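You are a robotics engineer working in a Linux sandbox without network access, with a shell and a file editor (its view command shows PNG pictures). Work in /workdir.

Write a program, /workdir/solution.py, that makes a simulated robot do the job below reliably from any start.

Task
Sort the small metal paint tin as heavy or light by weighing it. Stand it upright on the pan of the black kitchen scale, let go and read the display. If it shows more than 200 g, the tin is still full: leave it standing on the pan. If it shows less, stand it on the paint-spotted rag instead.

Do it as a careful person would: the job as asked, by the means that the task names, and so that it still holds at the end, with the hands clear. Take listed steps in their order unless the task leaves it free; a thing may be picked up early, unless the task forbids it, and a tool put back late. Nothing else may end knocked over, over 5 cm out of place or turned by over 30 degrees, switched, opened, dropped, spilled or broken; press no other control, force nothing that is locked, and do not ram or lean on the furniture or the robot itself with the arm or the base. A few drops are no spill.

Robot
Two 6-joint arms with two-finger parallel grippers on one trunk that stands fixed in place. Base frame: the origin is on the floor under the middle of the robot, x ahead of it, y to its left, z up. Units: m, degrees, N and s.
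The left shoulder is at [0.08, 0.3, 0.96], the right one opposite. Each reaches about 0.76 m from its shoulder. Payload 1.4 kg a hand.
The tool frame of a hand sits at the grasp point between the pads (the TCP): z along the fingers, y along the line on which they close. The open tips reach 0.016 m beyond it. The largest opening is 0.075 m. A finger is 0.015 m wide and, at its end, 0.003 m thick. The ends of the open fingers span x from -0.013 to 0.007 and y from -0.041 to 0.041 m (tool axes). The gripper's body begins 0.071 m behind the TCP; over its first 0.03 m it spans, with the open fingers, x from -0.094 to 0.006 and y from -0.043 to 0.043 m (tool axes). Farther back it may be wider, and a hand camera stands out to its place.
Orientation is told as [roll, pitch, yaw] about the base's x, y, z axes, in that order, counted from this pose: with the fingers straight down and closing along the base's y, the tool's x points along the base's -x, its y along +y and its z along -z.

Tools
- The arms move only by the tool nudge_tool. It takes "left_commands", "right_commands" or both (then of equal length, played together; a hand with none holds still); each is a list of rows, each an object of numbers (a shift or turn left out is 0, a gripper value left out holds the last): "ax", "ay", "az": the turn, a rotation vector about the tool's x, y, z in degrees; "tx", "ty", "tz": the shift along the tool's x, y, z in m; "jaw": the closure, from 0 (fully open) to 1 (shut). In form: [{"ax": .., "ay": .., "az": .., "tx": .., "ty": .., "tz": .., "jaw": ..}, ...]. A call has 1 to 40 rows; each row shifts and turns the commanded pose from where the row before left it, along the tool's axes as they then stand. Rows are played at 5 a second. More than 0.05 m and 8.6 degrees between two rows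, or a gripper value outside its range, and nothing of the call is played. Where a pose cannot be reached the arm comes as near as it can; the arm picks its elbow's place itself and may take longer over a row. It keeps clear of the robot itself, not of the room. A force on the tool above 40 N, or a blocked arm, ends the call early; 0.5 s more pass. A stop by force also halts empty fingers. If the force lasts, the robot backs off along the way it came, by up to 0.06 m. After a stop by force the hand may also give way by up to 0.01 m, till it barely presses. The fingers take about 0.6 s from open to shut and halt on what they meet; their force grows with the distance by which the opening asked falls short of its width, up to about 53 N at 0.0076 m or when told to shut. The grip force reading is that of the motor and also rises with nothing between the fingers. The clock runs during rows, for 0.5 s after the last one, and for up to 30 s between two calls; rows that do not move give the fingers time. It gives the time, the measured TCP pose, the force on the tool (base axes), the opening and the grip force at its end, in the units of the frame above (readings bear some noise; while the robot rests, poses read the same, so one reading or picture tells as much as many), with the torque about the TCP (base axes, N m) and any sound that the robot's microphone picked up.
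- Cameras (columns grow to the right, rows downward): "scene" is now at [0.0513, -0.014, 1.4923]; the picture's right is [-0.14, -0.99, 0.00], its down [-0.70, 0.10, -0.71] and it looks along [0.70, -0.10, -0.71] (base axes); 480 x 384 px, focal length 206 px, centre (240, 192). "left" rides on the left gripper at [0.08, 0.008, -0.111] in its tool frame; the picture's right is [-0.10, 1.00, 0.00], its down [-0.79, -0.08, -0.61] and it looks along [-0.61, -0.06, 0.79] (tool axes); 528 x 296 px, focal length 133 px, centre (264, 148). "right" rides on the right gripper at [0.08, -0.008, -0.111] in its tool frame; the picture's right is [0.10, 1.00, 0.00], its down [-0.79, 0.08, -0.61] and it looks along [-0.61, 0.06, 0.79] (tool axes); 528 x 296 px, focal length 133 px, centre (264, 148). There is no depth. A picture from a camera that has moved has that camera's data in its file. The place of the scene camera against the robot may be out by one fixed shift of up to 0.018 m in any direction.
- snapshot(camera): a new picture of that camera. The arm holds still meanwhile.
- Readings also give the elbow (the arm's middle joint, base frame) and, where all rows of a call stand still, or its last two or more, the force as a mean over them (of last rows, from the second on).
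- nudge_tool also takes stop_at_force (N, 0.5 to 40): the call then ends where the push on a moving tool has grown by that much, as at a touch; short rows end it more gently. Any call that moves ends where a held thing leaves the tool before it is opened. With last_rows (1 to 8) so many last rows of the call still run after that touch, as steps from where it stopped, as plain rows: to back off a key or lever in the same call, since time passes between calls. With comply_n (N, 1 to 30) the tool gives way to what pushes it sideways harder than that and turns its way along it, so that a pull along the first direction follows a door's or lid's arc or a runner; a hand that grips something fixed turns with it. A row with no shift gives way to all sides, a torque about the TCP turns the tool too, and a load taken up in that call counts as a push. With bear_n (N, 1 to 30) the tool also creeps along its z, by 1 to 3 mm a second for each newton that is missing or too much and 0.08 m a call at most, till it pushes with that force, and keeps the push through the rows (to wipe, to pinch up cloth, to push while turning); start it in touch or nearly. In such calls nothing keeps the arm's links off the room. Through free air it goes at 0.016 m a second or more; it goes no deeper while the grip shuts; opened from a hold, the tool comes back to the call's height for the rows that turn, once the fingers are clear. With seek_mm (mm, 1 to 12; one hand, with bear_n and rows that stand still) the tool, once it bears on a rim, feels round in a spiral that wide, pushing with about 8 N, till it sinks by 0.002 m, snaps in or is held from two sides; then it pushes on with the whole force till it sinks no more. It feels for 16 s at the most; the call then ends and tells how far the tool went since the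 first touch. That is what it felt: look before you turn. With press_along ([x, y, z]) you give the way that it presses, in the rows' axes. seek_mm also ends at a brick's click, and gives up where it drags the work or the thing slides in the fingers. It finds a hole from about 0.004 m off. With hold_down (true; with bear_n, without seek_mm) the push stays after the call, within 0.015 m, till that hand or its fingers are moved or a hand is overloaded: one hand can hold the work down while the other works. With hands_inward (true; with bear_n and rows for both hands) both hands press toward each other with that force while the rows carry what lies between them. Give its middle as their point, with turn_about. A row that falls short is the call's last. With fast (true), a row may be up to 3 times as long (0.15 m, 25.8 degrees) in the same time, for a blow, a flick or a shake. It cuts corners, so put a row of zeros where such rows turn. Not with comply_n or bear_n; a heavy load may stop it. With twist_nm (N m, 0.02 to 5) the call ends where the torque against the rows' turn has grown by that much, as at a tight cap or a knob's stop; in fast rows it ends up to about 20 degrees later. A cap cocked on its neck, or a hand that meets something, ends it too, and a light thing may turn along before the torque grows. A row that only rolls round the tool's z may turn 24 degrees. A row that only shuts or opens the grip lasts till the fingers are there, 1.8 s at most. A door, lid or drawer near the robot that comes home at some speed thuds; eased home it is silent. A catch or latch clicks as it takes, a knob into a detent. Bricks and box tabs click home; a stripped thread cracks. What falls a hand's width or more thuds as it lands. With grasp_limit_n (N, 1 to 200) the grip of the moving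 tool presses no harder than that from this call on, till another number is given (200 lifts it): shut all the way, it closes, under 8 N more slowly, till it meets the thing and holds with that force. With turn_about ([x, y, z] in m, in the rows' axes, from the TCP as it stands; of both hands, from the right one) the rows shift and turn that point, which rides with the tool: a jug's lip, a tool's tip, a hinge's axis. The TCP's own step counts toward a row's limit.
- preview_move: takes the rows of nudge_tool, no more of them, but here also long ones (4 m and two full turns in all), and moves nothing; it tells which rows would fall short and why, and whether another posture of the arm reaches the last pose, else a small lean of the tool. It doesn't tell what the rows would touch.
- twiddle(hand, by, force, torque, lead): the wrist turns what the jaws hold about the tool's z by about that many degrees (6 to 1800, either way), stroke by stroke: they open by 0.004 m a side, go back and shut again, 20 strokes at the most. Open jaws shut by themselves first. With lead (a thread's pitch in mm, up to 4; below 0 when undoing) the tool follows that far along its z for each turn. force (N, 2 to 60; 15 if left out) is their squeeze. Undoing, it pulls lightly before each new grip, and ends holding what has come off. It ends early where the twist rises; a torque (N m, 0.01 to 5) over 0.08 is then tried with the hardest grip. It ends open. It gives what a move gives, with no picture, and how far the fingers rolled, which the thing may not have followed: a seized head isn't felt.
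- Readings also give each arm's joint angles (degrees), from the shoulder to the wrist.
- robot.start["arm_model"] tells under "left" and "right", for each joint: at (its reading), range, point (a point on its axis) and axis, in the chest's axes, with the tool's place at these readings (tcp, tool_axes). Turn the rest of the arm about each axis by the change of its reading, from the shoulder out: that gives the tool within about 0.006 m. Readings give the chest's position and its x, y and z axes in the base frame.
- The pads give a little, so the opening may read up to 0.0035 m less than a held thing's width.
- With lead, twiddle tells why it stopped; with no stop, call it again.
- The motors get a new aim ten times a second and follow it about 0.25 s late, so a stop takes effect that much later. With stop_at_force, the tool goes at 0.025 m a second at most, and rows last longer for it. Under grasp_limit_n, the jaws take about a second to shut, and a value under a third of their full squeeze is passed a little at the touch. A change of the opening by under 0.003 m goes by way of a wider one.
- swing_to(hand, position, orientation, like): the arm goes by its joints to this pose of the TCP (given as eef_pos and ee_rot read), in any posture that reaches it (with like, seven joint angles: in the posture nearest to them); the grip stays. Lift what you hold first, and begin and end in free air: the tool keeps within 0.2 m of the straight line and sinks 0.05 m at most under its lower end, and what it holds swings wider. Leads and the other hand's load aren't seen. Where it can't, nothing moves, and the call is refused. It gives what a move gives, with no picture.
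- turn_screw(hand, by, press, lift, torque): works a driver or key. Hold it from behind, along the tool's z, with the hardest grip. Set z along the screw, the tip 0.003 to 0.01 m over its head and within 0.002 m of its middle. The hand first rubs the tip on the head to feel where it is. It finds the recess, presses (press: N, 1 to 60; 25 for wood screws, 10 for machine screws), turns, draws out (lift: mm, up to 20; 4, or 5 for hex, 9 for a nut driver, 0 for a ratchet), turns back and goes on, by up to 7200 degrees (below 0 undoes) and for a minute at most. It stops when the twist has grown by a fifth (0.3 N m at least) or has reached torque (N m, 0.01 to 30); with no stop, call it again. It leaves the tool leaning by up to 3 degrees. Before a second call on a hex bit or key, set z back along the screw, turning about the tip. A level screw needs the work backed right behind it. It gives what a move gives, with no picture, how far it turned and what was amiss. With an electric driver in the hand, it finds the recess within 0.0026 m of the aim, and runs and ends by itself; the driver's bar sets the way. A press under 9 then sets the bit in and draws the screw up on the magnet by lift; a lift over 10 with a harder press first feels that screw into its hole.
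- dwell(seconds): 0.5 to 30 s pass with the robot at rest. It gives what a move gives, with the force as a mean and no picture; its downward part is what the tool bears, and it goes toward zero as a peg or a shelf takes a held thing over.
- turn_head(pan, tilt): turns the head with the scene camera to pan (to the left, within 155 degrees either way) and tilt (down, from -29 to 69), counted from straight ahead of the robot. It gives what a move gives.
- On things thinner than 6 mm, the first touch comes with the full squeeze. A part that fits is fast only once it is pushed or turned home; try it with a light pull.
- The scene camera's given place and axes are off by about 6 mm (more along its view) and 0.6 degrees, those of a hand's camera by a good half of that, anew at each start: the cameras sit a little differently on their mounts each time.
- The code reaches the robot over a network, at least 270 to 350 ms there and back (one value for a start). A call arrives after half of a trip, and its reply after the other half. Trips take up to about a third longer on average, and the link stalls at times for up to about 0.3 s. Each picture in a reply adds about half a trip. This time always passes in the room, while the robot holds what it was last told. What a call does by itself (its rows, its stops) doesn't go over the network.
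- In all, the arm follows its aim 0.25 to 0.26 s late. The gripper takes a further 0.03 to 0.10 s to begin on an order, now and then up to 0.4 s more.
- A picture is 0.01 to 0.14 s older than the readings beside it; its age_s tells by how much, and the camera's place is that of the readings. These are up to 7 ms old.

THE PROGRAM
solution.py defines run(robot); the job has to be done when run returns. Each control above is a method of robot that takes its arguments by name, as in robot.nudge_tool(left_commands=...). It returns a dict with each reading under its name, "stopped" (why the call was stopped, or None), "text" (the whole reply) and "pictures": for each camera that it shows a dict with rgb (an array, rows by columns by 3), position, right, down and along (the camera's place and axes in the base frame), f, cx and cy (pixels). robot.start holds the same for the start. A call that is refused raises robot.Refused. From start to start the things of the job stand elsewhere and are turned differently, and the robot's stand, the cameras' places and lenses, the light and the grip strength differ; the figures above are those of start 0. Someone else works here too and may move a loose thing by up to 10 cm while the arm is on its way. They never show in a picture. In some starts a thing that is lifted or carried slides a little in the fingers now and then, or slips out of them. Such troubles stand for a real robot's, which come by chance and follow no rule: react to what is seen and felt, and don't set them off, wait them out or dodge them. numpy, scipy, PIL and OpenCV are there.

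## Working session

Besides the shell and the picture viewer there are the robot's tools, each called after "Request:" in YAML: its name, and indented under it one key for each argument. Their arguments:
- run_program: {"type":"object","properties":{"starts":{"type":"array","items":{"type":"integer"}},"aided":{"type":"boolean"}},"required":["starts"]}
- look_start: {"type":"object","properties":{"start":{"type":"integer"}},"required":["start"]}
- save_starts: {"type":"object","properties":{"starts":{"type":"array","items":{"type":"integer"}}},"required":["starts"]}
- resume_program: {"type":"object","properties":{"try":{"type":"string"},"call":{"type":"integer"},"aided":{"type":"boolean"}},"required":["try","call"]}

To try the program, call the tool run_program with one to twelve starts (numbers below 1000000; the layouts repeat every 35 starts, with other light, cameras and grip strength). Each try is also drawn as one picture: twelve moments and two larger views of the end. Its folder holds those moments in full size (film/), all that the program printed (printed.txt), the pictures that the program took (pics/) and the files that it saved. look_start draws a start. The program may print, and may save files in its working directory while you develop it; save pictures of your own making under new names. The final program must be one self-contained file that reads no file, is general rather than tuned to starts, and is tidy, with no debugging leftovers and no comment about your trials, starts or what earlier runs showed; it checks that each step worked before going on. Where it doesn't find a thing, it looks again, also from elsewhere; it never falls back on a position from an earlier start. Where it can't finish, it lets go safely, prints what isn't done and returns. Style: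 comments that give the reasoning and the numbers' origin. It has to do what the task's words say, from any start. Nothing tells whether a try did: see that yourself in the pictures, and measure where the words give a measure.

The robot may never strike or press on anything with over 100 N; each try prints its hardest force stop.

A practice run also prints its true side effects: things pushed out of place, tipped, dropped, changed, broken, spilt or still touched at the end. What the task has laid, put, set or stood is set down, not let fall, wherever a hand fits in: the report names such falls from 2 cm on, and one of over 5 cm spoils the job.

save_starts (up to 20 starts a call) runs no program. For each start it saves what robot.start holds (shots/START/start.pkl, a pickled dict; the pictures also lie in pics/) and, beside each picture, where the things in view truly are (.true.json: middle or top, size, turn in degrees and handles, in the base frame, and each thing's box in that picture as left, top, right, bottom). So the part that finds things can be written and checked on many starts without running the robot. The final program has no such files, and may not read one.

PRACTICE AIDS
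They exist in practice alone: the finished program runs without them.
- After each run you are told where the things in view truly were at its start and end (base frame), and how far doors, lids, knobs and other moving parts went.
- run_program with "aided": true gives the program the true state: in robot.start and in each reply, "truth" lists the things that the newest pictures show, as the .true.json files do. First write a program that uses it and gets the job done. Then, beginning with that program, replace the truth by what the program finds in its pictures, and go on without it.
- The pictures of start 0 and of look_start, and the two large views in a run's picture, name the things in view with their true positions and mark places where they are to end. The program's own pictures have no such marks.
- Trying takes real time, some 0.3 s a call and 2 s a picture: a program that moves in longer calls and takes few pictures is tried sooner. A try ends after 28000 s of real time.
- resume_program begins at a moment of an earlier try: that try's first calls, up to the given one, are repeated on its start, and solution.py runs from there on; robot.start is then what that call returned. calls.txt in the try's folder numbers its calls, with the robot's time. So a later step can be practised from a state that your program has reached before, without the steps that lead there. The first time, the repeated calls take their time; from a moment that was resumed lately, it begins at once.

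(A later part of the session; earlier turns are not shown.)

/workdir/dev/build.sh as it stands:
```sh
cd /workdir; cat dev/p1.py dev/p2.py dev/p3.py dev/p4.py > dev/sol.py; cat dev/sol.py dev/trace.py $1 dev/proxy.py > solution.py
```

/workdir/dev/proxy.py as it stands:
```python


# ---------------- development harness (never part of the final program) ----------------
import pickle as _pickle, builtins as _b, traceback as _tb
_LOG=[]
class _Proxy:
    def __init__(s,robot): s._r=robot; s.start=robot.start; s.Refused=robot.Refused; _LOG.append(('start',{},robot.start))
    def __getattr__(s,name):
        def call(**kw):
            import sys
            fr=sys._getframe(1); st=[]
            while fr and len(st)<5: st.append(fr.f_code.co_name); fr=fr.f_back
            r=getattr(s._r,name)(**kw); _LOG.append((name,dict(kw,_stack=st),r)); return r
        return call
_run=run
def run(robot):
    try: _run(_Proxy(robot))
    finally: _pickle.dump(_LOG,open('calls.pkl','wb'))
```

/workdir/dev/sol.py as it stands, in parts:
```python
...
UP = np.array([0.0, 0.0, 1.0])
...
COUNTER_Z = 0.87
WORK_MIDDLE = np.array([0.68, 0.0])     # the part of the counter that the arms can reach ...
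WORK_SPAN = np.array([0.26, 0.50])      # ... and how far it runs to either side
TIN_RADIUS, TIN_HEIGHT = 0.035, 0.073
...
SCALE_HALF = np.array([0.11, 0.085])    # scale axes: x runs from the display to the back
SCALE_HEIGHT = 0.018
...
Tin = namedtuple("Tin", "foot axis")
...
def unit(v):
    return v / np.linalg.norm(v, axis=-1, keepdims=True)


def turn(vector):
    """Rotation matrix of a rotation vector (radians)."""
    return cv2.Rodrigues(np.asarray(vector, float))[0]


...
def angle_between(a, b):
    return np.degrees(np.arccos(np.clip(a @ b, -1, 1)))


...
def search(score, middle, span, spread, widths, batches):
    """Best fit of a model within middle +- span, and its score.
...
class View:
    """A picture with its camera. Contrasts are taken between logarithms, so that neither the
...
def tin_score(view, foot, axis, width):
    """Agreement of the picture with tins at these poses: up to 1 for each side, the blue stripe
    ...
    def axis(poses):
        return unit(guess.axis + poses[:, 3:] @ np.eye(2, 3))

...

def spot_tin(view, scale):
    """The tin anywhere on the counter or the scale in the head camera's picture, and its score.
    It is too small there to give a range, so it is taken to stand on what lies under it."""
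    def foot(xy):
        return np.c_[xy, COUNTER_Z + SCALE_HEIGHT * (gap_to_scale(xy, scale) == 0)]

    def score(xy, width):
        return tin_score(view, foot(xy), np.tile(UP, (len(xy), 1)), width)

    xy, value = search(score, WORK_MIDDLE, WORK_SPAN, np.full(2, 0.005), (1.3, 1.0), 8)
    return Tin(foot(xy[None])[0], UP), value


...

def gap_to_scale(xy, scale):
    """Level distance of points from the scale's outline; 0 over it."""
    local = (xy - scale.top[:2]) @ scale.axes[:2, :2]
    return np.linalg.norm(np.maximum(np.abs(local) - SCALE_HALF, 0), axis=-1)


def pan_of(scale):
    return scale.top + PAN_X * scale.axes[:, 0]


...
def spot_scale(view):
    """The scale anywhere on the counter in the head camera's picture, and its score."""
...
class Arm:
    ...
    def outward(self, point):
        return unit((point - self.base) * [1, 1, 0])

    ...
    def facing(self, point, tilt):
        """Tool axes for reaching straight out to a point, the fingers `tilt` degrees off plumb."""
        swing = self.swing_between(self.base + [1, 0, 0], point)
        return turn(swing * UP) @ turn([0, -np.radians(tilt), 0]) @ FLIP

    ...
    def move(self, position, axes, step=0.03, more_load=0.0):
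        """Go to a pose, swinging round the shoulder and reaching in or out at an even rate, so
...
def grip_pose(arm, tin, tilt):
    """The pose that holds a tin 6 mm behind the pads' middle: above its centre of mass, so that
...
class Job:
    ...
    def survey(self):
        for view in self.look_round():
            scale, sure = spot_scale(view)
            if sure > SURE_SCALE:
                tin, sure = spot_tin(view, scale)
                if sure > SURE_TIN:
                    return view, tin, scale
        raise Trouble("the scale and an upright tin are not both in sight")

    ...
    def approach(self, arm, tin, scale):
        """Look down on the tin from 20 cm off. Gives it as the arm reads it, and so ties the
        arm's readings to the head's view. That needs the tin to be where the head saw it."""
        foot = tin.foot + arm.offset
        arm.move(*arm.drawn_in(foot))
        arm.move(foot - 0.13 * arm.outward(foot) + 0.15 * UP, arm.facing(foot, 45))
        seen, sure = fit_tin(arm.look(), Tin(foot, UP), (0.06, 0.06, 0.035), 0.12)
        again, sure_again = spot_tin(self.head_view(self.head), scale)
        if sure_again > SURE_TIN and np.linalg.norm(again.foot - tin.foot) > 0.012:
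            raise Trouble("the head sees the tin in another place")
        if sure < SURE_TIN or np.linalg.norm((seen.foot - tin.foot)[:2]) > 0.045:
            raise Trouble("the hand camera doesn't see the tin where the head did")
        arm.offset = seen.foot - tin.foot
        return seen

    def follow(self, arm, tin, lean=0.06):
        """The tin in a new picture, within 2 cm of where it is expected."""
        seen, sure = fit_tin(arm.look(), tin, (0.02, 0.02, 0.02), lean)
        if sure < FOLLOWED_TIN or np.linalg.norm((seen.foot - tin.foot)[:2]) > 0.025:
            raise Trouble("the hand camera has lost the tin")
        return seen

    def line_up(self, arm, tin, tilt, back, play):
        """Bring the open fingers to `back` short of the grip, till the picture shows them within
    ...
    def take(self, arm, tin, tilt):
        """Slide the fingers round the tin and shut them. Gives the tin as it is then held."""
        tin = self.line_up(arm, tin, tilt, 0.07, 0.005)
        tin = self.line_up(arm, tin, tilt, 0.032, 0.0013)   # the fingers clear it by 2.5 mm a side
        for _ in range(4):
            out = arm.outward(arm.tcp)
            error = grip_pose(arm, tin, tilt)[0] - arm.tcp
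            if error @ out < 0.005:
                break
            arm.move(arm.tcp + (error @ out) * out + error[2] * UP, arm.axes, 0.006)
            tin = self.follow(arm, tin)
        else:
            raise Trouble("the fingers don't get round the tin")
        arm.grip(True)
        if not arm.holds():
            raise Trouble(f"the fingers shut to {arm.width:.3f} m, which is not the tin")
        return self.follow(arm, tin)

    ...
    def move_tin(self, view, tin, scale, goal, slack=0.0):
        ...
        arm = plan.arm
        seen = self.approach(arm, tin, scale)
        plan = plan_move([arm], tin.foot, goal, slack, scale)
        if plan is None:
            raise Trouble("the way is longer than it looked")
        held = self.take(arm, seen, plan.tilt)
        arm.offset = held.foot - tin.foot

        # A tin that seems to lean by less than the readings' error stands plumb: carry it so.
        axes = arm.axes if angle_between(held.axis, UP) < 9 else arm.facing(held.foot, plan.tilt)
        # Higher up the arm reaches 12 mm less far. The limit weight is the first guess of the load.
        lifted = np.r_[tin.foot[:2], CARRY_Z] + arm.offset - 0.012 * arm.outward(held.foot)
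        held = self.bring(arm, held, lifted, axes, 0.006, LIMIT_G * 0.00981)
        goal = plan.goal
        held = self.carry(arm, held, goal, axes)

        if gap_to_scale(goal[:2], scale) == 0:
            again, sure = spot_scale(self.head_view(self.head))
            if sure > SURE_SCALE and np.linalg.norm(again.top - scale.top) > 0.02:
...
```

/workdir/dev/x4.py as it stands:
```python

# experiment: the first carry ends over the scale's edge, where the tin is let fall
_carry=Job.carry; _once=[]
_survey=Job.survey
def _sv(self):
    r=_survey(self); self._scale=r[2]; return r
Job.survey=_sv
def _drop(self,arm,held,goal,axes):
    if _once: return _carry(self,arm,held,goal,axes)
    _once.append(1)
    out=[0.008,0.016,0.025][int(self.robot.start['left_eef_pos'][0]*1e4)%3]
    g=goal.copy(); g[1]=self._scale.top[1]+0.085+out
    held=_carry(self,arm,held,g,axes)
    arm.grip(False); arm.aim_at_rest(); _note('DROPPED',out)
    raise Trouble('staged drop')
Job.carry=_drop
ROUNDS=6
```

```bash
cd /workdir && for s in 5 13; do echo == $s; sed -n '/DROPPED/,$p' runs/018_start$s/notes.txt | head -8; done; for s in 12 16; do echo == $s; sed -n '/DROPPED/,$p' runs/018_start$s/notes.txt | cut -c1-110; done
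```

```text
== 5
 27  43.6 DROPPED 0.008
 32  52.5 HEAD scale 1.13 [621.3 -30.6]
 32  52.5 HEAD tin 2.43 [  2.6 120.7] [ -9. 108.]
 36  61.2 HEAD scale 1.12 [619.9 -32.7]
 36  61.2 HEAD tin 2.48 [ -4.3 122.8] [ -9. 108.]
 38  65.9 HEAD scale 1.13 [625.8 -28.2]
 38  65.9 HEAD tin 2.34 [  0.5 120. ] [ -9. 108.]
 42  74.4 HEAD scale 1.11 [621.3 -30.3]
== 13
 29  48.4 DROPPED 0.016
 34  57.6 HEAD scale 1.00 [ 655.9 -186.2]
 34  57.6 HEAD tin 2.49 [ 20.  121.6] [  5. 109.]
 38  65.9 HEAD scale 1.00 [ 657.9 -186.8]
 38  65.9 HEAD tin 2.44 [137.1 274.7] [  5. 109.]
 40  70.1 HEAD scale 1.02 [ 654.3 -185.3]
 40  70.1 HEAD tin 2.60 [ 14.5 126.4] [  5. 109.]
 44  78.4 HEAD scale 1.00 [ 656.  -186.7]
== 12
 29  50.6 DROPPED 0.025
 34  59.9 HEAD scale 0.93 [596.4 -99.8]
 34  59.9 HEAD tin 3.00 [ 12.9 120.5] [  4. 111.]
 37  68.0 appro r [ 118.5  -24.1 -141.6] [ 4.2 16.4] 4.78  T [617  21 916] 21
 38  68.0 HEAD tin 2.53 [ 11.2 122.8] [  4. 111.]
 40  73.5 line_ r [ 53.8 -14.8 -60.3] [ 6.7 15.9] 4.28  T [617  21 916] 21
 42  75.9 line_ r [ 56.  -15.9 -50.4] [ 6.9 15.9] 4.35  T [617  21 916] 21
 44  78.6 line_ r [ 18.3 -20.  -65.6] [10.8 17.2] 4.17  T [617  21 916] 21
 46  81.3 line_ r [ 15.2 -16.2 -64. ] [12.6 16.7] 4.22  T [617  21 916] 21
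 48  84.0 line_ r [ 14.4 -18.3 -48.4] [12.2 16.5] 3.94  T [617  21 916] 21
 50  86.3 line_ r [ 14.9 -18.1 -48.3] [11.5 16.5] 3.90  T [617  21 916] 21
 52  88.7 line_ r [ 14.8 -15.7 -48.4] [10.9 15. ] 3.93  T [617  21 916] 21
 54  92.0 take  r [ -6.4 -13.7 -63.2] [ 8.8 14.1] 4.49  T [623  27 915] 18
 56  94.7 take  r [-13.1 -13.9 -66.6] [ 7.2 14.4] 4.28  T [624  28 915] 18
 58  97.5 take  r [-13.5 -15.4 -66.6] [ 7.9 13.7] 4.31 w 0.0708 N 0.0 T [625  27 915] 18
 58  97.5 TAKEN right 51 [-5.4  0.5 33.6]
 60 101.1 bring r [-15.1   3.3 -66.6] [ 6.4 -3.2] 4.18 w 0.0708 N 1.8 T [605   6 964] 11
 62 104.0 bring r [-15.1   3.6 -66.3] [ 6.3 -3.7] 4.22 w 0.0708 N 1.3 T [607   7 959] 11
 64 106.5 bring r [-19.9   4.8 -65.2] [11.3 -4.1] 4.20 w 0.0708 N 3.1 T [602 -13 944] 15
 66 108.6 bring r [-14.1   3.5 -59. ] [ 7.8 -3.5] 4.02 w 0.0708 N 2.9 T [611 -10 964] 12
 68 110.8 bring r [-18.3   4.  -69.4] [ 9.6 -3.8] 4.13 w 0.0708 N 2.9 T [609 -12 944] 13
 70 113.5 bring r [-16.3   4.1 -66.6] [ 8.4 -3.6] 3.96 w 0.0708 N 2.2 T [614 -52 964] 12
 72 115.7 bring r [-17.7   3.5 -67.5] [ 9.2 -3.4] 4.02 w 0.0708 N 2.2 T [611 -55 955] 13
 74 118.5 bring r [-18.5   1.  -64.8] [ 5.4 -1.4] 3.81 w 0.0705 N 2.3 T [ 611 -102  956] 9
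 75 118.5 HEAD scale 0.64 [596.9 -87. ]
 81 131.3 DOWN 0.4
 86 140.2 HEAD scale 0.93 [ 596.5 -101.4]
 86 140.2 HEAD tin 4.57 [ 3.6 -8.8] [  7. -10.]
 89 147.3 appro r [ 143.     1.5 -163.6] [ 4.4 -2.7] 5.23  T [ 620 -100  923] 0
 90 147.3 HEAD tin 4.52 [ 3.7 -8.8] [  7. -10.]
 92 152.8 scale 0.91
 92 152.8 read 314
 94 155.5 scale 0.91
 94 155.5 read 314
 99 165.3 HEAD scale 0.93 [ 596.5 -101.4]
 99 165.3 HEAD tin 4.57 [ 3.4 -8.9] [  7. -10.]
== 16
 31  50.5 DROPPED 0.008
 36  59.3 HEAD scale 0.96 [579.3 -50. ]
 36  59.3 HEAD tin 2.80 [  7.2 125. ] [  1. 109.]
 39  65.9 appro l [ 129.3  -27.5 -152.8] [ 2.9 18.7] 5.30  T [590  69 917] 23
 40  65.9 HEAD tin 2.41 [  7.  127.5] [  1. 109.]
 42  71.9 line_ l [ 63.2 -15.8 -44.5] [-0.3 18.8] 3.94  T [590  69 917] 23
 44  74.6 line_ l [ 21.7 -17.5 -54.6] [-4.5 18.9] 4.34  T [591  69 917] 23
 46  76.9 line_ l [ 27.3 -18.1 -50.4] [-5.5 19. ] 4.56  T [591  69 917] 23
 48  80.0 take  l [ -5.9 -19.  -58.2] [-4.7 19.7] 4.21  T [592  69 916] 23
 50  82.8 take  l [ -6.1 -19.6 -58. ] [-4.6 19.6] 4.17 w 0.0694 N 0.0 T [591  68 917] 23
 50  82.8 TAKEN left 51 [-12.5 -18.6  -3.3]
 52  86.8 bring l [ -7.9  -0.9 -61.2] [-2.5  2. ] 4.15 w 0.0694 N 1.8 T [575  61 951] 7
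 54  89.2 bring l [ -7.9  -0.3 -61.6] [-2.8  1.5] 4.15 w 0.0694 N 2.1 T [576  40 959] 7
 56  92.0 bring l [ -8.1  -0.8 -61.6] [-3.1  1.3] 4.01 w 0.0694 N 2.3 T [575 -15 960] 7
 58  94.7 bring l [ -7.7  -0.7 -62.7] [-3.8  1.2] 4.06 w 0.0694 N 1.9 T [576 -70 964] 8
 60  96.9 bring l [ -8.9  -0.8 -61.7] [-2.5  1.3] 4.09 w 0.0694 N 2.2 T [574 -68 955] 7
 61  96.9 HEAD scale 0.79 [579.5 -51.7]
 67 109.1 DOWN -3.0
 72 118.8 HEAD scale 0.97 [580.1 -50.1]
 72 118.8 HEAD tin 3.98 [-17.9 -29.3] [-12. -30.]
 75 125.2 appro r [ 124.1    9.3 -146.2] [ 6.1 -1.5] 4.70  T [577 -70 923] 0
 76 125.2 HEAD tin 3.85 [-17.8 -29.4] [-12. -30.]
 78 130.4 scale 0.86
 78 130.4 read 314
 80 133.1 scale 0.82
 80 133.1 read 314
 85 142.2 HEAD scale 0.97 [579.8 -50.2]
 85 142.2 HEAD tin 3.94 [-17.6 -29.3] [-12. -30.]
```

View /workdir/runs/018_start5/film.png

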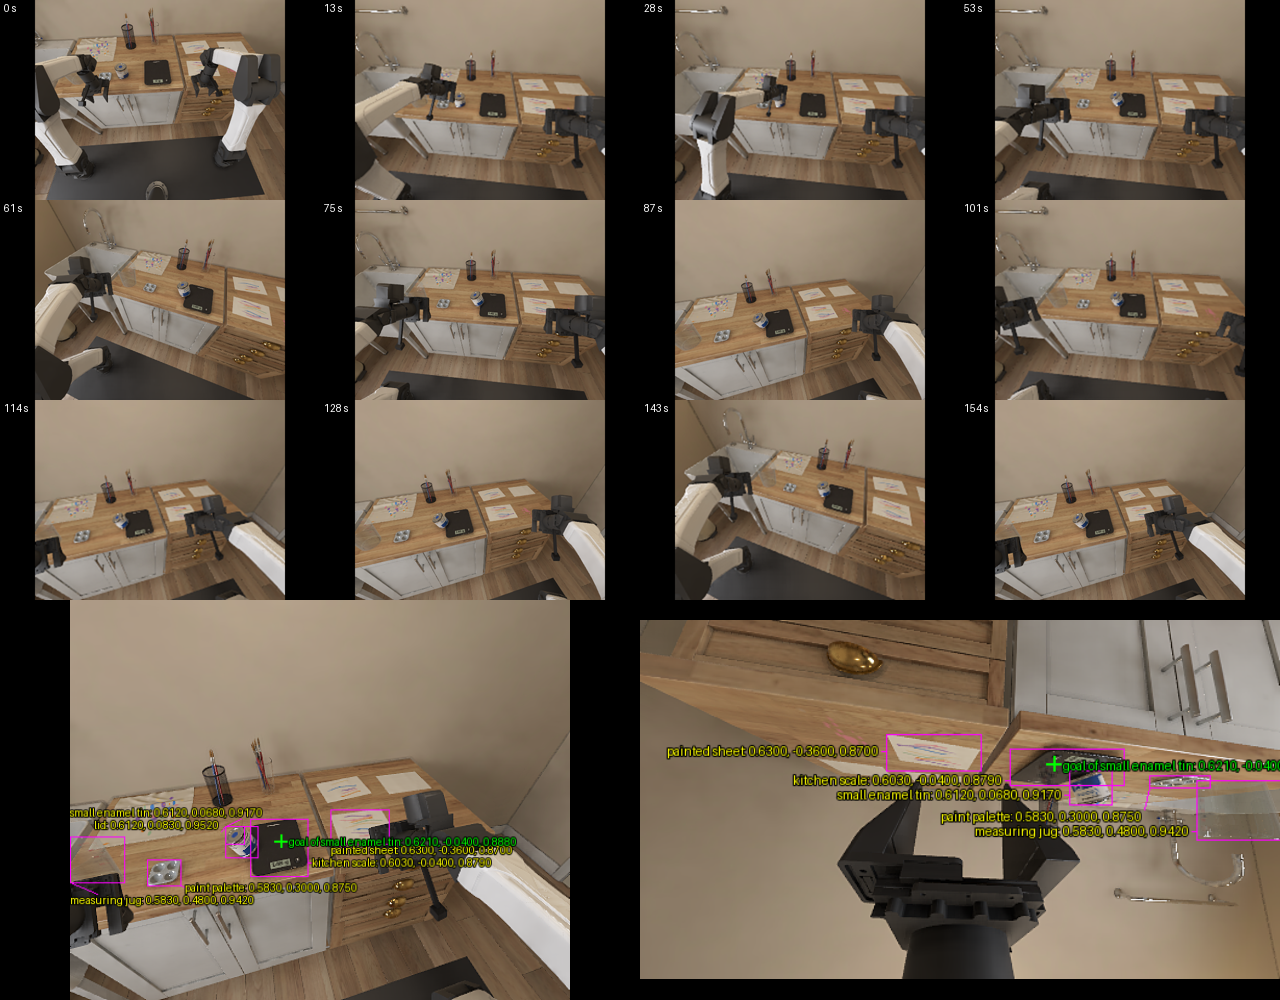

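```bash
cd /workdir && cat > dev/ed.py <<'E'
def sub(f,a,b):
    s=open(f).read(); assert s.count(a)==1,(f,a,s.count(a)); open(f,'w').write(s.replace(a,b))
E
python3 - <<'E'
import sys; sys.path.insert(0,'dev')
from ed import sub
sub('dev/p1.py','''def spot_tin(view, scale):
    """The tin anywhere on the counter or the scale in the head camera's picture, and its score.
    It is too small there to give a range, so it is taken to stand on what lies under it."""
    def foot(xy):
        return np.c_[xy, COUNTER_Z + SCALE_HEIGHT * (gap_to_scale(xy, scale) == 0)]

    def score(xy, width):
        return tin_score(view, foot(xy), np.tile(UP, (len(xy), 1)), width)

    xy, value = search(score, WORK_MIDDLE, WORK_SPAN, np.full(2, 0.005), (1.3, 1.0), 8)
    return Tin(foot(xy[None])[0], UP), value
''','''def resting(xy, scale):
    """Feet and axes of tins at rest over these points: upright on the counter or on the scale,
    or leaning where one side of the foot is propped on the scale's edge."""
    away = beyond_scale(xy, scale)
    gap = np.linalg.norm(away, axis=1)
    slope = SCALE_HEIGHT / (gap + TIN_RADIUS) * ((gap > 0) & (gap < TIN_RADIUS))
    foot = np.c_[xy, COUNTER_Z + SCALE_HEIGHT * (gap == 0) + TIN_RADIUS * slope]
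    return foot, unit(UP + (slope / np.maximum(gap, 1e-9))[:, None] * away)


def spot_tin(view, scale):
    """The tin anywhere on the counter or the scale in the head camera's picture, and its score.
    It is too small there to give a range, so it is taken to rest on what lies under it."""
    xy, value = search(lambda xy, width: tin_score(view, *resting(xy, scale), width),
                       WORK_MIDDLE, WORK_SPAN, np.full(2, 0.005), (1.3, 1.0), 8)
    return Tin(*(part[0] for part in resting(xy[None], scale))), value
''')
sub('dev/p1.py','''def gap_to_scale(xy, scale):
    """Level distance of points from the scale's outline; 0 over it."""
    local = (xy - scale.top[:2]) @ scale.axes[:2, :2]
    return np.linalg.norm(np.maximum(np.abs(local) - SCALE_HALF, 0), axis=-1)
''','''def beyond_scale(xy, scale):
    """The shortest level way from the scale out to these points; zero over it."""
    local = (xy - scale.top[:2]) @ scale.axes[:2, :2]
    return (local - np.clip(local, -SCALE_HALF, SCALE_HALF)) @ scale.axes[:, :2].T


def gap_to_scale(xy, scale):
    return np.linalg.norm(beyond_scale(xy, scale), axis=-1)
''')
sub('dev/p4.py','Tin(foot, UP), (0.06, 0.06, 0.035), 0.12)','Tin(foot, tin.axis), (0.06, 0.06, 0.035), 0.12)')
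sub('dev/p4.py','"the scale and an upright tin are not both in sight"','"the scale and a standing tin are not both in sight"')
sub('dev/p4.py','''        tin = self.line_up(arm, tin, tilt, 0.07, 0.005)
''','''        # A last look from above the lid's level shows whether the way down is still free.
        position, axes = grip_pose(arm, tin, tilt)
        arm.move(position - 0.07 * arm.outward(tin.foot) + 0.05 * UP, axes, 0.015)
        tin = self.line_up(arm, self.follow(arm, tin), tilt, 0.07, 0.005)
''')
sub('dev/p4.py','''        # A tin that seems to lean by less than the readings' error stands plumb: carry it so.
        axes = arm.axes if angle_between(held.axis, UP) < 9 else arm.facing(held.foot, plan.tilt)
''','''        # The hand rolls a leaning tin upright. Its tilt must stay, for the reach and the camera.
        sideways = np.cross(UP, arm.outward(held.foot))
        axes = turn(np.cross((tin.axis @ sideways) * sideways, UP)) @ arm.axes
''')
E
sh dev/build.sh dev/x4.py
cat > dev/t23.py <<'E'
import pickle,sys,glob,numpy as np
sys.path.insert(0,'dev')
from sol import *
np.set_printoptions(precision=1,suppress=True)
for s in (5,12,13,16):
    L=pickle.load(open(f'runs/018_start{s}/calls.pkl','rb'))
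    k=0
    for i,(n,kw,r) in enumerate(L):
        if n=='snapshot' and kw['camera']=='scene' and 'look_round' in kw['_stack'] and k<4:
            k+=1
            v=View(r['pictures']['scene']); sc,_=spot_scale(v); t,su=spot_tin(v,sc)
            T={t['name']:t for t in r['truth']}
            print(s,i,'%.2f'%su,(t.foot+0.035*t.axis-pan_of(sc))*1e3,np.degrees(t.axis[:2]),(np.array(T['small enamel tin']['centre'])-T['kitchen scale pan']['top'])*1e3,T['small enamel tin']['tilt'])
E
python3 dev/t23.py
```

```text
5 4 5.01 [-17.9 229.4  17. ] [0. 0.] [-21. 225.  17.] 0
5 32 4.90 [ -4.7 110.7  27.8] [ 0.2 20. ] [ -9. 108.  29.] 23
5 36 4.84 [ -6.  110.4  27.9] [ 0.3 20.1] [ -9. 108.  29.] 23
5 38 4.74 [ -6.3 109.1  28.2] [-0.1 20.7] [ -9. 108.  29.] 23
12 4 5.05 [-82.1 151.1  17. ] [0. 0.] [-83. 152.  17.] 0
12 34 5.04 [  1.6 106.3  29. ] [-0.3 22.3] [  4. 111.  28.] 21
12 86 4.57 [ 3.6 -8.8 35. ] [0. 0.] [  7. -10.  35.] 0
12 99 4.57 [ 3.4 -8.9 35. ] [0. 0.] [  7. -10.  35.] 0
13 4 4.74 [-93.7 180.7  17. ] [0. 0.] [-95. 178.  17.] 0
13 34 4.37 [  5.  110.1  27.9] [ 0.2 20.2] [  5. 109.  28.] 22
13 38 4.45 [  6.  110.3  27.9] [ 0.2 20.1] [  5. 109.  28.] 22
13 40 4.57 [  4.9 110.6  27.8] [ 0.3 19.9] [  5. 109.  28.] 22
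16 4 4.47 [  8.3 152.1  17. ] [0. 0.] [ 11. 150.  17.] 0
16 36 4.26 [ -2.8 108.7  28.3] [ 0.  20.9] [  1. 109.  29.] 23
16 72 3.98 [-17.9 -29.3  35. ] [0. 0.] [-12. -30.  35.] 0
16 85 3.94 [-17.6 -29.3  35. ] [0. 0.] [-12. -30.  35.] 0
```

```bash
cd /workdir && python3 - <<'E'
import sys; sys.path.insert(0,'dev')
from ed import sub
sub('dev/x4.py','''    out=[0.008,0.016,0.025][int(self.robot.start['left_eef_pos'][0]*1e4)%3]
    g=goal.copy(); g[1]=self._scale.top[1]+0.085+out
''','''    out=[0.002,0.010,0.020,0.030][int(self.robot.start['left_eef_pos'][0]*1e4)%4]
    P=np.linspace(held.foot-arm.offset,goal,300); g=P[np.argmax(gap_to_scale(P[:,:2],self._scale)<out)]
''')
E
sh dev/build.sh dev/x4.py
```

```text
(no output)
```

Request:
run_program:
  starts: [5,13,8,22,11,19]
  aided: true

```text
start 5: the program ran to its end; ended at 138 s after 86 calls; force stops 0; side effects: none; picture: runs/019_start5/film.png
truly, at the start (base frame, m): small enamel tin middle [0.6, 0.185, 0.905], turned -6.0 degrees; kitchen scale pan top [0.621, -0.04, 0.888], turned -90.0 degrees; paint palette middle [0.583, 0.3, 0.875], turned 0.0 degrees; kitchen scale tare button middle [0.517, -0.095, 0.889], slid to -0.0 (shut 0.0, open 0.002); lid middle [0.6, 0.185, 0.943], turned -6.0 degrees; painted sheet middle [0.63, -0.36, 0.87], its own corners [[0.696, -0.47, 0.87], [0.711, -0.26, 0.871], [0.564, -0.25, 0.87], [0.549, -0.46, 0.87]], 100% lying open; measuring jug middle [0.583, 0.48, 0.942], turned 90.0 degrees; kitchen scale middle [0.603, -0.04, 0.879], turned -90.0 degrees; top drawer middle [0.694, -0.52, 0.744], slid to 0.0 (shut 0.0, open 0.445); left cupboard door middle [0.509, 0.399, 0.491], turned to 0.0 degrees (shut 0.0, open 108.0)
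truly, at the end (base frame, m): small enamel tin middle [0.622, -0.045, 0.923], turned -67.0 degrees; kitchen scale pan top [0.621, -0.04, 0.888], turned -90.0 degrees; paint palette middle [0.583, 0.3, 0.875], turned 0.0 degrees; kitchen scale tare button middle [0.517, -0.095, 0.889], slid to -0.0 (shut 0.0, open 0.002); measuring jug middle [0.583, 0.48, 0.942], turned 90.0 degrees; painted sheet middle [0.63, -0.36, 0.87], its own corners [[0.696, -0.47, 0.87], [0.711, -0.26, 0.871], [0.564, -0.25, 0.87], [0.549, -0.46, 0.87]], 100% lying open; lid middle [0.622, -0.045, 0.961], turned -67.0 degrees; kitchen scale middle [0.603, -0.04, 0.879], turned -90.0 degrees
truly, parts that move: kitchen scale tare button slides from 0 (shut) to 2 (open) mm: -0 at the start, -0 to -0 on the way, -0 at the end; top drawer slides from 0 (shut) to 445 (open) mm: 0 at the start, 0 to 0 on the way, 0 at the end; left cupboard door turns from 0 (shut) to 108 (open) degrees: 0 at the start, 0 to 0 on the way, 0 at the end
Looking again: staged drop
The display shows 314 g.
Done: the tin is full and stands on the pan.

start 13: the program ran to its end; ended at 245 s after 150 calls; force stops 0; side effects: none; picture: runs/019_start13/film.png
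truly, at the start (base frame, m): small enamel tin middle [0.593, 0.004, 0.905], turned 70.0 degrees; kitchen scale pan top [0.688, -0.174, 0.888], turned -90.0 degrees; kitchen scale tare button middle [0.584, -0.229, 0.889], slid to -0.0 (shut 0.0, open 0.002); painted sheet middle [0.63, -0.41, 0.87], its own corners [[0.696, -0.52, 0.87], [0.711, -0.31, 0.871], [0.564, -0.3, 0.87], [0.549, -0.51, 0.87]], 100% lying open; measuring jug middle [0.65, 0.347, 0.942], turned 90.0 degrees; paint palette middle [0.65, 0.166, 0.875], turned 0.0 degrees; kitchen scale middle [0.67, -0.174, 0.879], turned -90.0 degrees; lid middle [0.593, 0.004, 0.943], turned 70.0 degrees; left cupboard door middle [0.509, 0.349, 0.491], turned to 0.0 degrees (shut 0.0, open 108.0); top drawer middle [0.694, -0.57, 0.744], slid to 0.0 (shut 0.0, open 0.445)
truly, at the end (base frame, m): small enamel tin middle [0.689, -0.178, 0.923], turned 42.0 degrees; kitchen scale pan top [0.688, -0.174, 0.888], turned -90.0 degrees; kitchen scale tare button middle [0.584, -0.229, 0.889], slid to -0.0 (shut 0.0, open 0.002); measuring jug middle [0.65, 0.347, 0.942], turned 90.0 degrees; painted sheet middle [0.63, -0.41, 0.87], its own corners [[0.696, -0.52, 0.87], [0.711, -0.31, 0.871], [0.564, -0.3, 0.87], [0.549, -0.51, 0.87]], 100% lying open; paint palette middle [0.65, 0.166, 0.875], turned 0.0 degrees; lid middle [0.689, -0.178, 0.961], turned 42.0 degrees; kitchen scale middle [0.67, -0.174, 0.879], turned -90.0 degrees
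truly, parts that move: kitchen scale tare button slides from 0 (shut) to 2 (open) mm: -0 at the start, -0 to -0 on the way, -0 at the end; left cupboard door turns from 0 (shut) to 108 (open) degrees: 0 at the start, 0 to 0 on the way, 0 at the end; top drawer slides from 0 (shut) to 445 (open) mm: 0 at the start, 0 to 0 on the way, 0 at the end; right cupboard door turns from 0 (shut) to 108 (open) degrees: 0 at the start, 0 to 0 on the way, 0 at the end
Looking again: staged drop
Looking again: stopped in row 8 (right hand): the held thing left the tool; the commanded pose is now the measured one
Looking again: stopped in row 4 (right hand): the held thing left the tool; the commanded pose is now the measured one
The display shows 314 g.
Done: the tin is full and stands on the pan.

start 8: the program ran to its end; ended at 151 s after 83 calls; force stops 0; side effects: none; picture: runs/019_start8/film.png
truly, at the start (base frame, m): small enamel tin middle [0.541, 0.055, 0.905], turned 12.0 degrees; kitchen scale pan top [0.688, -0.104, 0.888], turned -90.0 degrees; kitchen scale tare button middle [0.584, -0.159, 0.889], slid to -0.0 (shut 0.0, open 0.002); painted sheet middle [0.63, -0.36, 0.87], its own corners [[0.696, -0.47, 0.87], [0.711, -0.26, 0.871], [0.564, -0.25, 0.87], [0.549, -0.46, 0.87]], 100% lying open; paint palette middle [0.65, 0.236, 0.875], turned 0.0 degrees; measuring jug middle [0.65, 0.416, 0.942], turned 90.0 degrees; lid middle [0.541, 0.055, 0.943], turned 12.0 degrees; kitchen scale middle [0.67, -0.104, 0.879], turned -90.0 degrees; top drawer middle [0.694, -0.52, 0.744], slid to 0.0 (shut 0.0, open 0.445); left cupboard door middle [0.509, 0.399, 0.491], turned to 0.0 degrees (shut 0.0, open 108.0)
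truly, at the end (base frame, m): small enamel tin middle [0.681, -0.108, 0.923], turned -9.0 degrees; kitchen scale pan top [0.688, -0.104, 0.888], turned -90.0 degrees; kitchen scale tare button middle [0.584, -0.159, 0.889], slid to -0.0 (shut 0.0, open 0.002); painted sheet middle [0.63, -0.36, 0.87], its own corners [[0.696, -0.47, 0.87], [0.711, -0.26, 0.871], [0.564, -0.25, 0.87], [0.549, -0.46, 0.87]], 100% lying open; measuring jug middle [0.65, 0.416, 0.942], turned 90.0 degrees; paint palette middle [0.65, 0.236, 0.875], turned 0.0 degrees; lid middle [0.681, -0.108, 0.961], turned -9.0 degrees; kitchen scale middle [0.67, -0.104, 0.879], turned -90.0 degrees
truly, parts that move: kitchen scale tare button slides from 0 (shut) to 2 (open) mm: -0 at the start, -0 to -0 on the way, -0 at the end; top drawer slides from 0 (shut) to 445 (open) mm: 0 at the start, 0 to 0 on the way, 0 at the end; left cupboard door turns from 0 (shut) to 108 (open) degrees: 0 at the start, 0 to 0 on the way, 0 at the end; right cupboard door turns from 0 (shut) to 108 (open) degrees: 0 at the start, 0 to 0 on the way, 0 at the end
Looking again: the tin has slipped from the fingers
The display shows 314 g.
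Done: the tin is full and stands on the pan.

start 22: the program ran to its end; ended at 183 s after 110 calls; force stops 0; side effects: none; picture: runs/019_start22/film.png
truly, at the start (base frame, m): small enamel tin middle [0.532, 0.089, 0.905], turned -79.0 degrees; kitchen scale pan top [0.688, -0.09, 0.888], turned -90.0 degrees; painted sheet middle [0.63, -0.36, 0.87], its own corners [[0.696, -0.47, 0.87], [0.711, -0.26, 0.871], [0.564, -0.25, 0.87], [0.549, -0.46, 0.87]], 100% lying open; kitchen scale tare button middle [0.584, -0.145, 0.889], slid to -0.0 (shut 0.0, open 0.002); paint palette middle [0.65, 0.25, 0.875], turned 0.0 degrees; lid middle [0.532, 0.089, 0.943], turned -79.0 degrees; measuring jug middle [0.65, 0.431, 0.942], turned 90.0 degrees; kitchen scale middle [0.67, -0.09, 0.879], turned -90.0 degrees; top drawer middle [0.694, -0.52, 0.744], slid to 0.0 (shut 0.0, open 0.445); left cupboard door middle [0.509, 0.399, 0.491], turned to 0.0 degrees (shut 0.0, open 108.0)
truly, at the end (base frame, m): small enamel tin middle [0.682, -0.094, 0.923], turned -124.0 degrees; kitchen scale pan top [0.688, -0.09, 0.888], turned -90.0 degrees; kitchen scale tare button middle [0.584, -0.145, 0.889], slid to -0.0 (shut 0.0, open 0.002); painted sheet middle [0.63, -0.36, 0.87], its own corners [[0.696, -0.47, 0.87], [0.711, -0.26, 0.871], [0.564, -0.25, 0.87], [0.549, -0.46, 0.87]], 100% lying open; measuring jug middle [0.65, 0.431, 0.942], turned 90.0 degrees; paint palette middle [0.65, 0.25, 0.875], turned 0.0 degrees; lid middle [0.682, -0.094, 0.961], turned -124.0 degrees; kitchen scale middle [0.67, -0.09, 0.879], turned -90.0 degrees
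truly, parts that move: kitchen scale tare button slides from 0 (shut) to 2 (open) mm: -0 at the start, -0 to -0 on the way, -0 at the end; top drawer slides from 0 (shut) to 445 (open) mm: 0 at the start, 0 to 0 on the way, 0 at the end; left cupboard door turns from 0 (shut) to 108 (open) degrees: 0 at the start, 0 to 0 on the way, 0 at the end; right cupboard door turns from 0 (shut) to 108 (open) degrees: 0 at the start, 0 to 0 on the way, 0 at the end
Looking again: staged drop
Looking again: stopped in row 5 (right hand): the held thing left the tool; the commanded pose is now the measured one
The display shows 314 g.
Done: the tin is full and stands on the pan.

start 11: the program ran to its end; ended at 182 s after 103 calls; force stops 0; side effects: none; picture: runs/019_start11/film.png
truly, at the start (base frame, m): small enamel tin middle [0.578, 0.208, 0.905], turned 99.0 degrees; kitchen scale pan top [0.688, 0.016, 0.888], turned -90.0 degrees; lid middle [0.578, 0.208, 0.943], turned 99.0 degrees; painted sheet middle [0.63, -0.36, 0.87], its own corners [[0.696, -0.47, 0.87], [0.711, -0.26, 0.871], [0.564, -0.25, 0.87], [0.549, -0.46, 0.87]], 100% lying open; paint palette middle [0.65, 0.356, 0.875], turned 0.0 degrees; kitchen scale tare button middle [0.584, -0.039, 0.889], slid to -0.0 (shut 0.0, open 0.002); measuring jug middle [0.65, 0.537, 0.942], turned 90.0 degrees; kitchen scale middle [0.67, 0.016, 0.879], turned -90.0 degrees; top drawer middle [0.694, -0.52, 0.744], slid to 0.0 (shut 0.0, open 0.445); left cupboard door middle [0.509, 0.399, 0.491], turned to 0.0 degrees (shut 0.0, open 108.0)
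truly, at the end (base frame, m): small enamel tin middle [0.678, 0.016, 0.923], turned 93.0 degrees; kitchen scale pan top [0.688, 0.016, 0.888], turned -90.0 degrees; painted sheet middle [0.63, -0.36, 0.87], its own corners [[0.696, -0.47, 0.87], [0.711, -0.26, 0.871], [0.564, -0.25, 0.87], [0.549, -0.46, 0.87]], 100% lying open; paint palette middle [0.65, 0.356, 0.875], turned 0.0 degrees; kitchen scale tare button middle [0.584, -0.039, 0.889], slid to -0.0 (shut 0.0, open 0.002); measuring jug middle [0.65, 0.537, 0.942], turned 90.0 degrees; lid middle [0.678, 0.016, 0.961], turned 93.0 degrees
truly, parts that move: kitchen scale tare button slides from 0 (shut) to 2 (open) mm: -0 at the start, -0 to -0 on the way, -0 at the end; top drawer slides from 0 (shut) to 445 (open) mm: 0 at the start, 0 to 0 on the way, 0 at the end; left cupboard door turns from 0 (shut) to 108 (open) degrees: 0 at the start, 0 to 0 on the way, 0 at the end
Looking again: staged drop
Looking again: the hand camera has lost the tin
The display shows 314 g.
Done: the tin is full and stands on the pan.

start 19: the program ran to its end; ended at 219 s after 127 calls; force stops 0; side effects: none; picture: runs/019_start19/film.png
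truly, at the start (base frame, m): small enamel tin middle [0.624, 0.105, 0.905], turned -18.0 degrees; kitchen scale pan top [0.688, -0.039, 0.888], turned -90.0 degrees; paint palette middle [0.65, 0.301, 0.875], turned 0.0 degrees; painted sheet middle [0.63, -0.41, 0.87], its own corners [[0.696, -0.52, 0.87], [0.711, -0.31, 0.871], [0.564, -0.3, 0.87], [0.549, -0.51, 0.87]], 100% lying open; kitchen scale tare button middle [0.584, -0.094, 0.889], slid to -0.0 (shut 0.0, open 0.002); lid middle [0.624, 0.105, 0.943], turned -18.0 degrees; measuring jug middle [0.65, 0.482, 0.942], turned 90.0 degrees; kitchen scale middle [0.67, -0.039, 0.879], turned -90.0 degrees; left cupboard door middle [0.509, 0.349, 0.491], turned to 0.0 degrees (shut 0.0, open 108.0); top drawer middle [0.694, -0.57, 0.744], slid to 0.0 (shut 0.0, open 0.445)
truly, at the end (base frame, m): small enamel tin middle [0.684, -0.032, 0.923], turned -38.0 degrees; kitchen scale pan top [0.688, -0.039, 0.888], turned -90.0 degrees; paint palette middle [0.65, 0.301, 0.875], turned 0.0 degrees; painted sheet middle [0.63, -0.41, 0.87], its own corners [[0.696, -0.52, 0.87], [0.711, -0.31, 0.871], [0.564, -0.3, 0.87], [0.549, -0.51, 0.87]], 100% lying open; kitchen scale tare button middle [0.584, -0.094, 0.889], slid to -0.0 (shut 0.0, open 0.002); measuring jug middle [0.65, 0.482, 0.942], turned 90.0 degrees; lid middle [0.684, -0.032, 0.961], turned -28.0 degrees; kitchen scale middle [0.67, -0.039, 0.879], turned -90.0 degrees
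truly, parts that move: kitchen scale tare button slides from 0 (shut) to 2 (open) mm: -0 at the start, -0 to -0 on the way, -0 at the end; left cupboard door turns from 0 (shut) to 108 (open) degrees: 0 at the start, 0 to 0 on the way, 0 at the end; top drawer slides from 0 (shut) to 445 (open) mm: 0 at the start, 0 to 0 on the way, 0 at the end
Looking again: staged drop
Looking again: the fingers shut to 0.063 m, which is not the tin
Looking again: stopped in row 3 (left hand): the held thing left the tool; the commanded pose is now the measured one
Looking again: the hand camera has lost the tin
The display shows 314 g.
Not done: the tin weighs 314 g but is not seen standing where it belongs.
```

```bash
cd /workdir && for s in 8 11 19; do echo == $s; sed -n '/TAKEN/,$p' runs/019_start$s/notes.txt | grep -v -E "HEAD scale| read | scale " | cut -c1-110; done
```

```text
== 8
 20  36.1 TAKEN right 54 [ 4.7 13.1 -7.9]
 22  40.0 bring r [-11.5   0.7 -50.7] [5.4 1. ] 3.76 w 0.0708 N 3.0 T [528  48 934] 2
 24  42.7 bring r [-10.7   0.5 -50.9] [4.  0.8] 3.75 w 0.0708 N 3.3 T [530  49 943] 0
 31  56.9 HEAD tin 4.12 [-144.8  156.4] [-145.  154.]
 34  64.8 appro r [ 129.2   -5.7 -155. ] [ 0.1 -1.2] 4.31  T [543  50 905] 0
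 35  64.8 HEAD tin 3.73 [-144.5  158.4] [-145.  154.]
 37  70.1 take  r [  65.9    2.2 -108.2] [-0.7 -0.5] 3.66  T [543  50 905] 0
 39  73.1 line_ r [ 63.8   4.  -58.1] [1.  0.2] 3.18  T [543  50 905] 0
 41  75.9 line_ r [ 20.9  -0.8 -59.4] [3.4 0. ] 3.56  T [543  50 905] 0
 43  78.4 line_ r [ 21.5  -1.  -57.3] [5.1 0.6] 3.58  T [543  50 905] 0
 45  80.8 line_ r [ 21.4   0.1 -51.5] [5.7 0.5] 3.54  T [543  50 905] 0
 47  84.3 take  r [-14.7  -0.2 -58.8] [3.1 0.8] 3.30  T [543  50 905] 0
 49  87.2 take  r [-14.    0.2 -58.3] [1.1 0.5] 3.23 w 0.0699 N 0.9 T [542  51 906] 0
 49  87.2 TAKEN right 54 [ 6.2 12.2 -6.7]
 51  91.1 bring r [-14.1   0.2 -58.4] [1.4 0.5] 3.40 w 0.0699 N 3.3 T [532  44 942] 0
 53  93.9 bring r [-13.8   0.  -57.7] [0.9 0.7] 3.41 w 0.0699 N 3.5 T [543  30 945] 0
 55  97.0 bring r [-13.3  -0.3 -58.7] [0.3 0.7] 3.29 w 0.0699 N 3.1 T [591 -16 950] 1
 57 100.2 bring r [-13.8  -0.3 -58.2] [0.7 1.3] 3.29 w 0.0699 N 2.8 T [635 -61 948] 0
 59 103.2 bring r [-14.3   0.5 -58.4] [1.2 0.3] 3.24 w 0.0699 N 2.8 T [ 680 -108  946] 0
 65 115.1 DOWN -0.6
 70 124.4 HEAD tin 3.53 [-9.2 -3.4] [-7. -4.]
 73 132.0 appro r [ 126.7   -1.2 -154.9] [7.  0.6] 3.85  T [ 681 -108  923] 0
 74 132.0 HEAD tin 3.01 [-9.8 -2.1] [-7. -4.]
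 83 150.6 HEAD tin 3.51 [-9.2 -3.5] [-7. -4.]
== 11
 22  35.6 TAKEN left 63 [ 9.7 -7.3 13. ]
 24  39.3 bring l [-10.   -0.5 -52.8] [4.4 1.4] 3.85 w 0.0702 N 3.1 T [562 210 935] 2
 26  41.7 bring l [ -8.7  -0.4 -53.3] [2.8 1.3] 3.75 w 0.0702 N 3.1 T [567 209 945] 0
 28  44.2 bring l [ -8.3   0.2 -53.6] [2.3 1.4] 3.76 w 0.0702 N 2.7 T [579 192 948] 0
 30  47.0 bring l [ -9.7  -0.  -53.5] [3.4 0.8] 3.92 w 0.0702 N 2.8 T [613 128 944] 1
 31  49.2 DROPPED 0.03
 36  58.3 HEAD tin 4.77 [-80.5 113.1] [-79. 122.]
 39  66.5 appro r [ 135.4  -15.8 -160.9] [ 9.3 12.3] 3.70  T [609 138 914] 16
 40  66.5 HEAD tin 4.19 [-81.3 113.5] [-79. 122.]
 42  71.6 take  r [ 58.9 -12.2 -98.6] [12.8 13.6] 3.50  T [609 138 914] 16
 44  74.6 line_ r [ 58.9 -14.8 -49. ] [10.7 14.2] 2.92  T [609 138 914] 16
 46  77.3 line_ r [ 22.1 -14.5 -50.1] [10.7 14. ] 2.52  T [611 142 914] 15
 48  81.1 take  r [ 14.2  -2.8 -57.3] [6.3 3.2] 3.34  T [626 161 907] 2
 53  92.6 HEAD tin 4.65 [-71.  138.6] [-71. 137.]
 56  99.3 appro l [ 131.    -0.1 -147.8] [-1.4 -1.1] 4.46  T [617 153 905] 0
 57  99.3 HEAD tin 3.81 [-70.7 136.2] [-71. 137.]
 59 104.8 take  l [  71.3    6.4 -112.8] [2.9 0.2] 3.59  T [617 153 905] 0
 61 107.9 line_ l [ 48.6   0.8 -53.7] [1.4 2.3] 3.52  T [617 153 905] 0
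 63 110.5 line_ l [ 22.1  -2.5 -60.1] [2.8 1. ] 3.80  T [617 153 905] 0
 65 113.0 line_ l [ 20.8  -2.5 -58.5] [3.1 0.8] 3.86  T [617 153 905] 0
 67 115.5 line_ l [ 20.   -1.2 -57. ] [1.9 1.1] 3.82  T [617 153 905] 0
 69 118.7 take  l [ -9.7  -0.7 -60.8] [1.8 2.2] 3.65  T [617 153 905] 0
 71 121.6 take  l [-10.1  -0.1 -61. ] [1.8 1.9] 3.54 w 0.0701 N 0.0 T [617 154 906] 0
 71 121.6 TAKEN left 63 [ 8.1 -8.8 14. ]
 73 125.4 bring l [-11.   -0.4 -61.3] [2.8 1.9] 3.51 w 0.0701 N 2.2 T [602 154 939] 1
 75 128.1 bring l [-10.5   0.4 -61.5] [2.3 1.5] 3.64 w 0.0701 N 2.2 T [611 139 947] 0
 77 131.1 bring l [-10.3   0.3 -61.3] [1.9 1.3] 3.62 w 0.0701 N 2.6 T [644  78 946] 0
 79 134.3 bring l [ -9.4  -0.5 -60.8] [0.3 1.4] 3.75 w 0.0701 N 2.4 T [675  18 949] 0
 85 145.9 DOWN 11.7
 90 155.9 HEAD tin 4.00 [-12.    0.1] [-10.   0.]
 93 163.8 appro l [ 129.9    2.3 -151.5] [ 4.7 -0.5] 4.16  T [678  16 923] 0
 94 163.8 HEAD tin 3.32 [-12.2   0.5] [-10.   0.]
103 181.5 HEAD tin 4.00 [-12.4   0.2] [-10.   0.]
== 19
 18  31.2 TAKEN left 66 [ -0.9 -10.6  -0.4]
 20  35.0 bring l [ -8.2  -0.1 -59. ] [5.2 1.9] 4.36 w 0.0704 N 3.1 T [614 114 931] 2
 22  37.7 bring l [ -6.2   0.  -59.4] [3.7 1.9] 4.32 w 0.0704 N 3.1 T [618 111 944] 0
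 24  40.3 bring l [ -6.6   0.2 -59.6] [3.9 1.9] 4.22 w 0.0704 N 2.8 T [626  94 949] 0
 26  43.1 bring l [ -6.5   0.4 -59.6] [3.6 1.8] 4.25 w 0.0704 N 2.7 T [647  51 942] 0
 27  45.0 DROPPED 0.002
 32  54.7 HEAD tin 4.16 [-46.7  93.6] [-44. 108.]
 35  61.4 appro l [ 117.9    1.6 -168.5] [-0.2 22.6] 4.93  T [644  69 917] 23
 36  61.4 HEAD tin 3.36 [-51.7  90.5] [-44. 108.]
 38  67.0 take  l [  55.7  -27.2 -114.4] [-1.  22.4] 3.94  T [644  69 917] 23
 40  69.9 line_ l [ 66.9 -27.8 -72.8] [-2.8 22.5] 3.59  T [644  69 917] 23
 42  72.5 line_ l [ 60.6 -26.  -69.5] [-4.9 22.7] 3.68  T [644  69 917] 23
 44  75.1 line_ l [ 64.7 -22.4 -61. ] [-5.  22.4] 3.57  T [644  69 917] 23
 46  77.8 line_ l [ 25.4 -27.4 -71.9] [-6.4 22.5] 3.89  T [645  69 917] 23
 48  80.4 line_ l [ 27.7 -24.7 -65.6] [-6.5 22.2] 3.99  T [645  69 917] 23
 50  82.6 line_ l [ 27.1 -25.3 -66.8] [-5.3 22.4] 4.00  T [645  69 917] 23
 52  84.9 line_ l [ 26.3 -25.1 -66.6] [-3.7 22.5] 4.02  T [645  69 917] 23
 54  87.1 line_ l [ 27.5 -23.4 -60. ] [-4.  22.3] 4.15  T [645  69 917] 23
 56  90.1 take  l [ -6.6 -22.1 -74.5] [-4.1 21. ] 3.43  T [649  73 916] 20
 64 105.7 HEAD tin 4.42 [-61.3 103.7] [-58. 117.]
 67 114.0 appro r [ 129.9  -13.8 -147.7] [ 9.2 16.7] 4.22  T [630  78 915] 18
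 68 114.0 HEAD tin 3.58 [-60.5 106.3] [-58. 117.]
 70 119.3 take  r [ 51.8 -14.  -87.8] [10.5 17.7] 3.79  T [630  78 915] 18
 72 122.0 line_ r [ 61.1 -16.5 -41.9] [ 9.9 18.8] 3.23  T [630  78 915] 18
 74 124.8 line_ r [ 44.4 -12.3 -51.6] [ 9.5 15.9] 2.08  T [632  79 915] 18
 79 136.0 HEAD tin 4.27 [-60.9 105. ] [-56. 118.]
 82 142.5 appro l [ 131.3    6.4 -147.7] [ 1.6 17.1] 4.66  T [632  79 915] 18
 83 142.5 HEAD tin 2.76 [-60.5 103.2] [-56. 118.]
 85 147.6 take  l [  73.6  -21.3 -109.5] [ 2.1 17.6] 4.02  T [632  79 915] 18
 87 150.4 line_ l [ 64.  -20.2 -50.1] [-2.5 18.8] 3.47  T [632  79 915] 18
 89 153.0 line_ l [ 32.1 -20.6 -56.4] [-1.3 17.4] 3.92  T [633  79 915] 18
 91 156.4 take  l [ -0.9 -18.9 -57.3] [-1.5 18.1] 4.01  T [636  80 915] 18
 93 158.6 take  l [ -1.1 -17.7 -57. ] [-1.5 19.1] 4.03 w 0.0705 N 0.0 T [636  80 915] 18
 93 158.6 TAKEN left 66 [-0.8 -9.5 -5.1]
 95 162.1 bring l [ -4.2  -1.4 -60.4] [0.7 3.5] 4.15 w 0.0705 N 3.3 T [614  77 928] 4
 97 164.6 bring l [ -1.6  -0.9 -60. ] [-1.  3.] 4.13 w 0.0705 N 3.6 T [620  75 940] 5
 99 166.8 bring l [  0.6  -0.8 -59.9] [-3.2  2.8] 3.97 w 0.0705 N 3.3 T [631  57 952] 7
101 169.0 bring l [ -1.2  -1.1 -60.1] [-1.5  3.2] 3.99 w 0.0705 N 3.3 T [628  57 943] 6
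103 171.6 bring l [  0.1  -0.4 -59.9] [-3.2  2.7] 3.95 w 0.0705 N 2.8 T [654  14 948] 7
105 174.1 bring l [ -1.5  -0.9 -59.7] [-1.8  3. ] 3.98 w 0.0705 N 2.6 T [677 -26 941] 5
110 184.1 DOWN 7.3
115 194.0 HEAD tin 3.60 [-8.4  7.4] [-4.  7.]
118 200.9 appro r [ 117.7   -1.6 -146.5] [ 8.8 -0.5] 3.91  T [684 -32 923] 0
119 200.9 HEAD tin 3.24 [-8.8  7.1] [-4.  7.]
```

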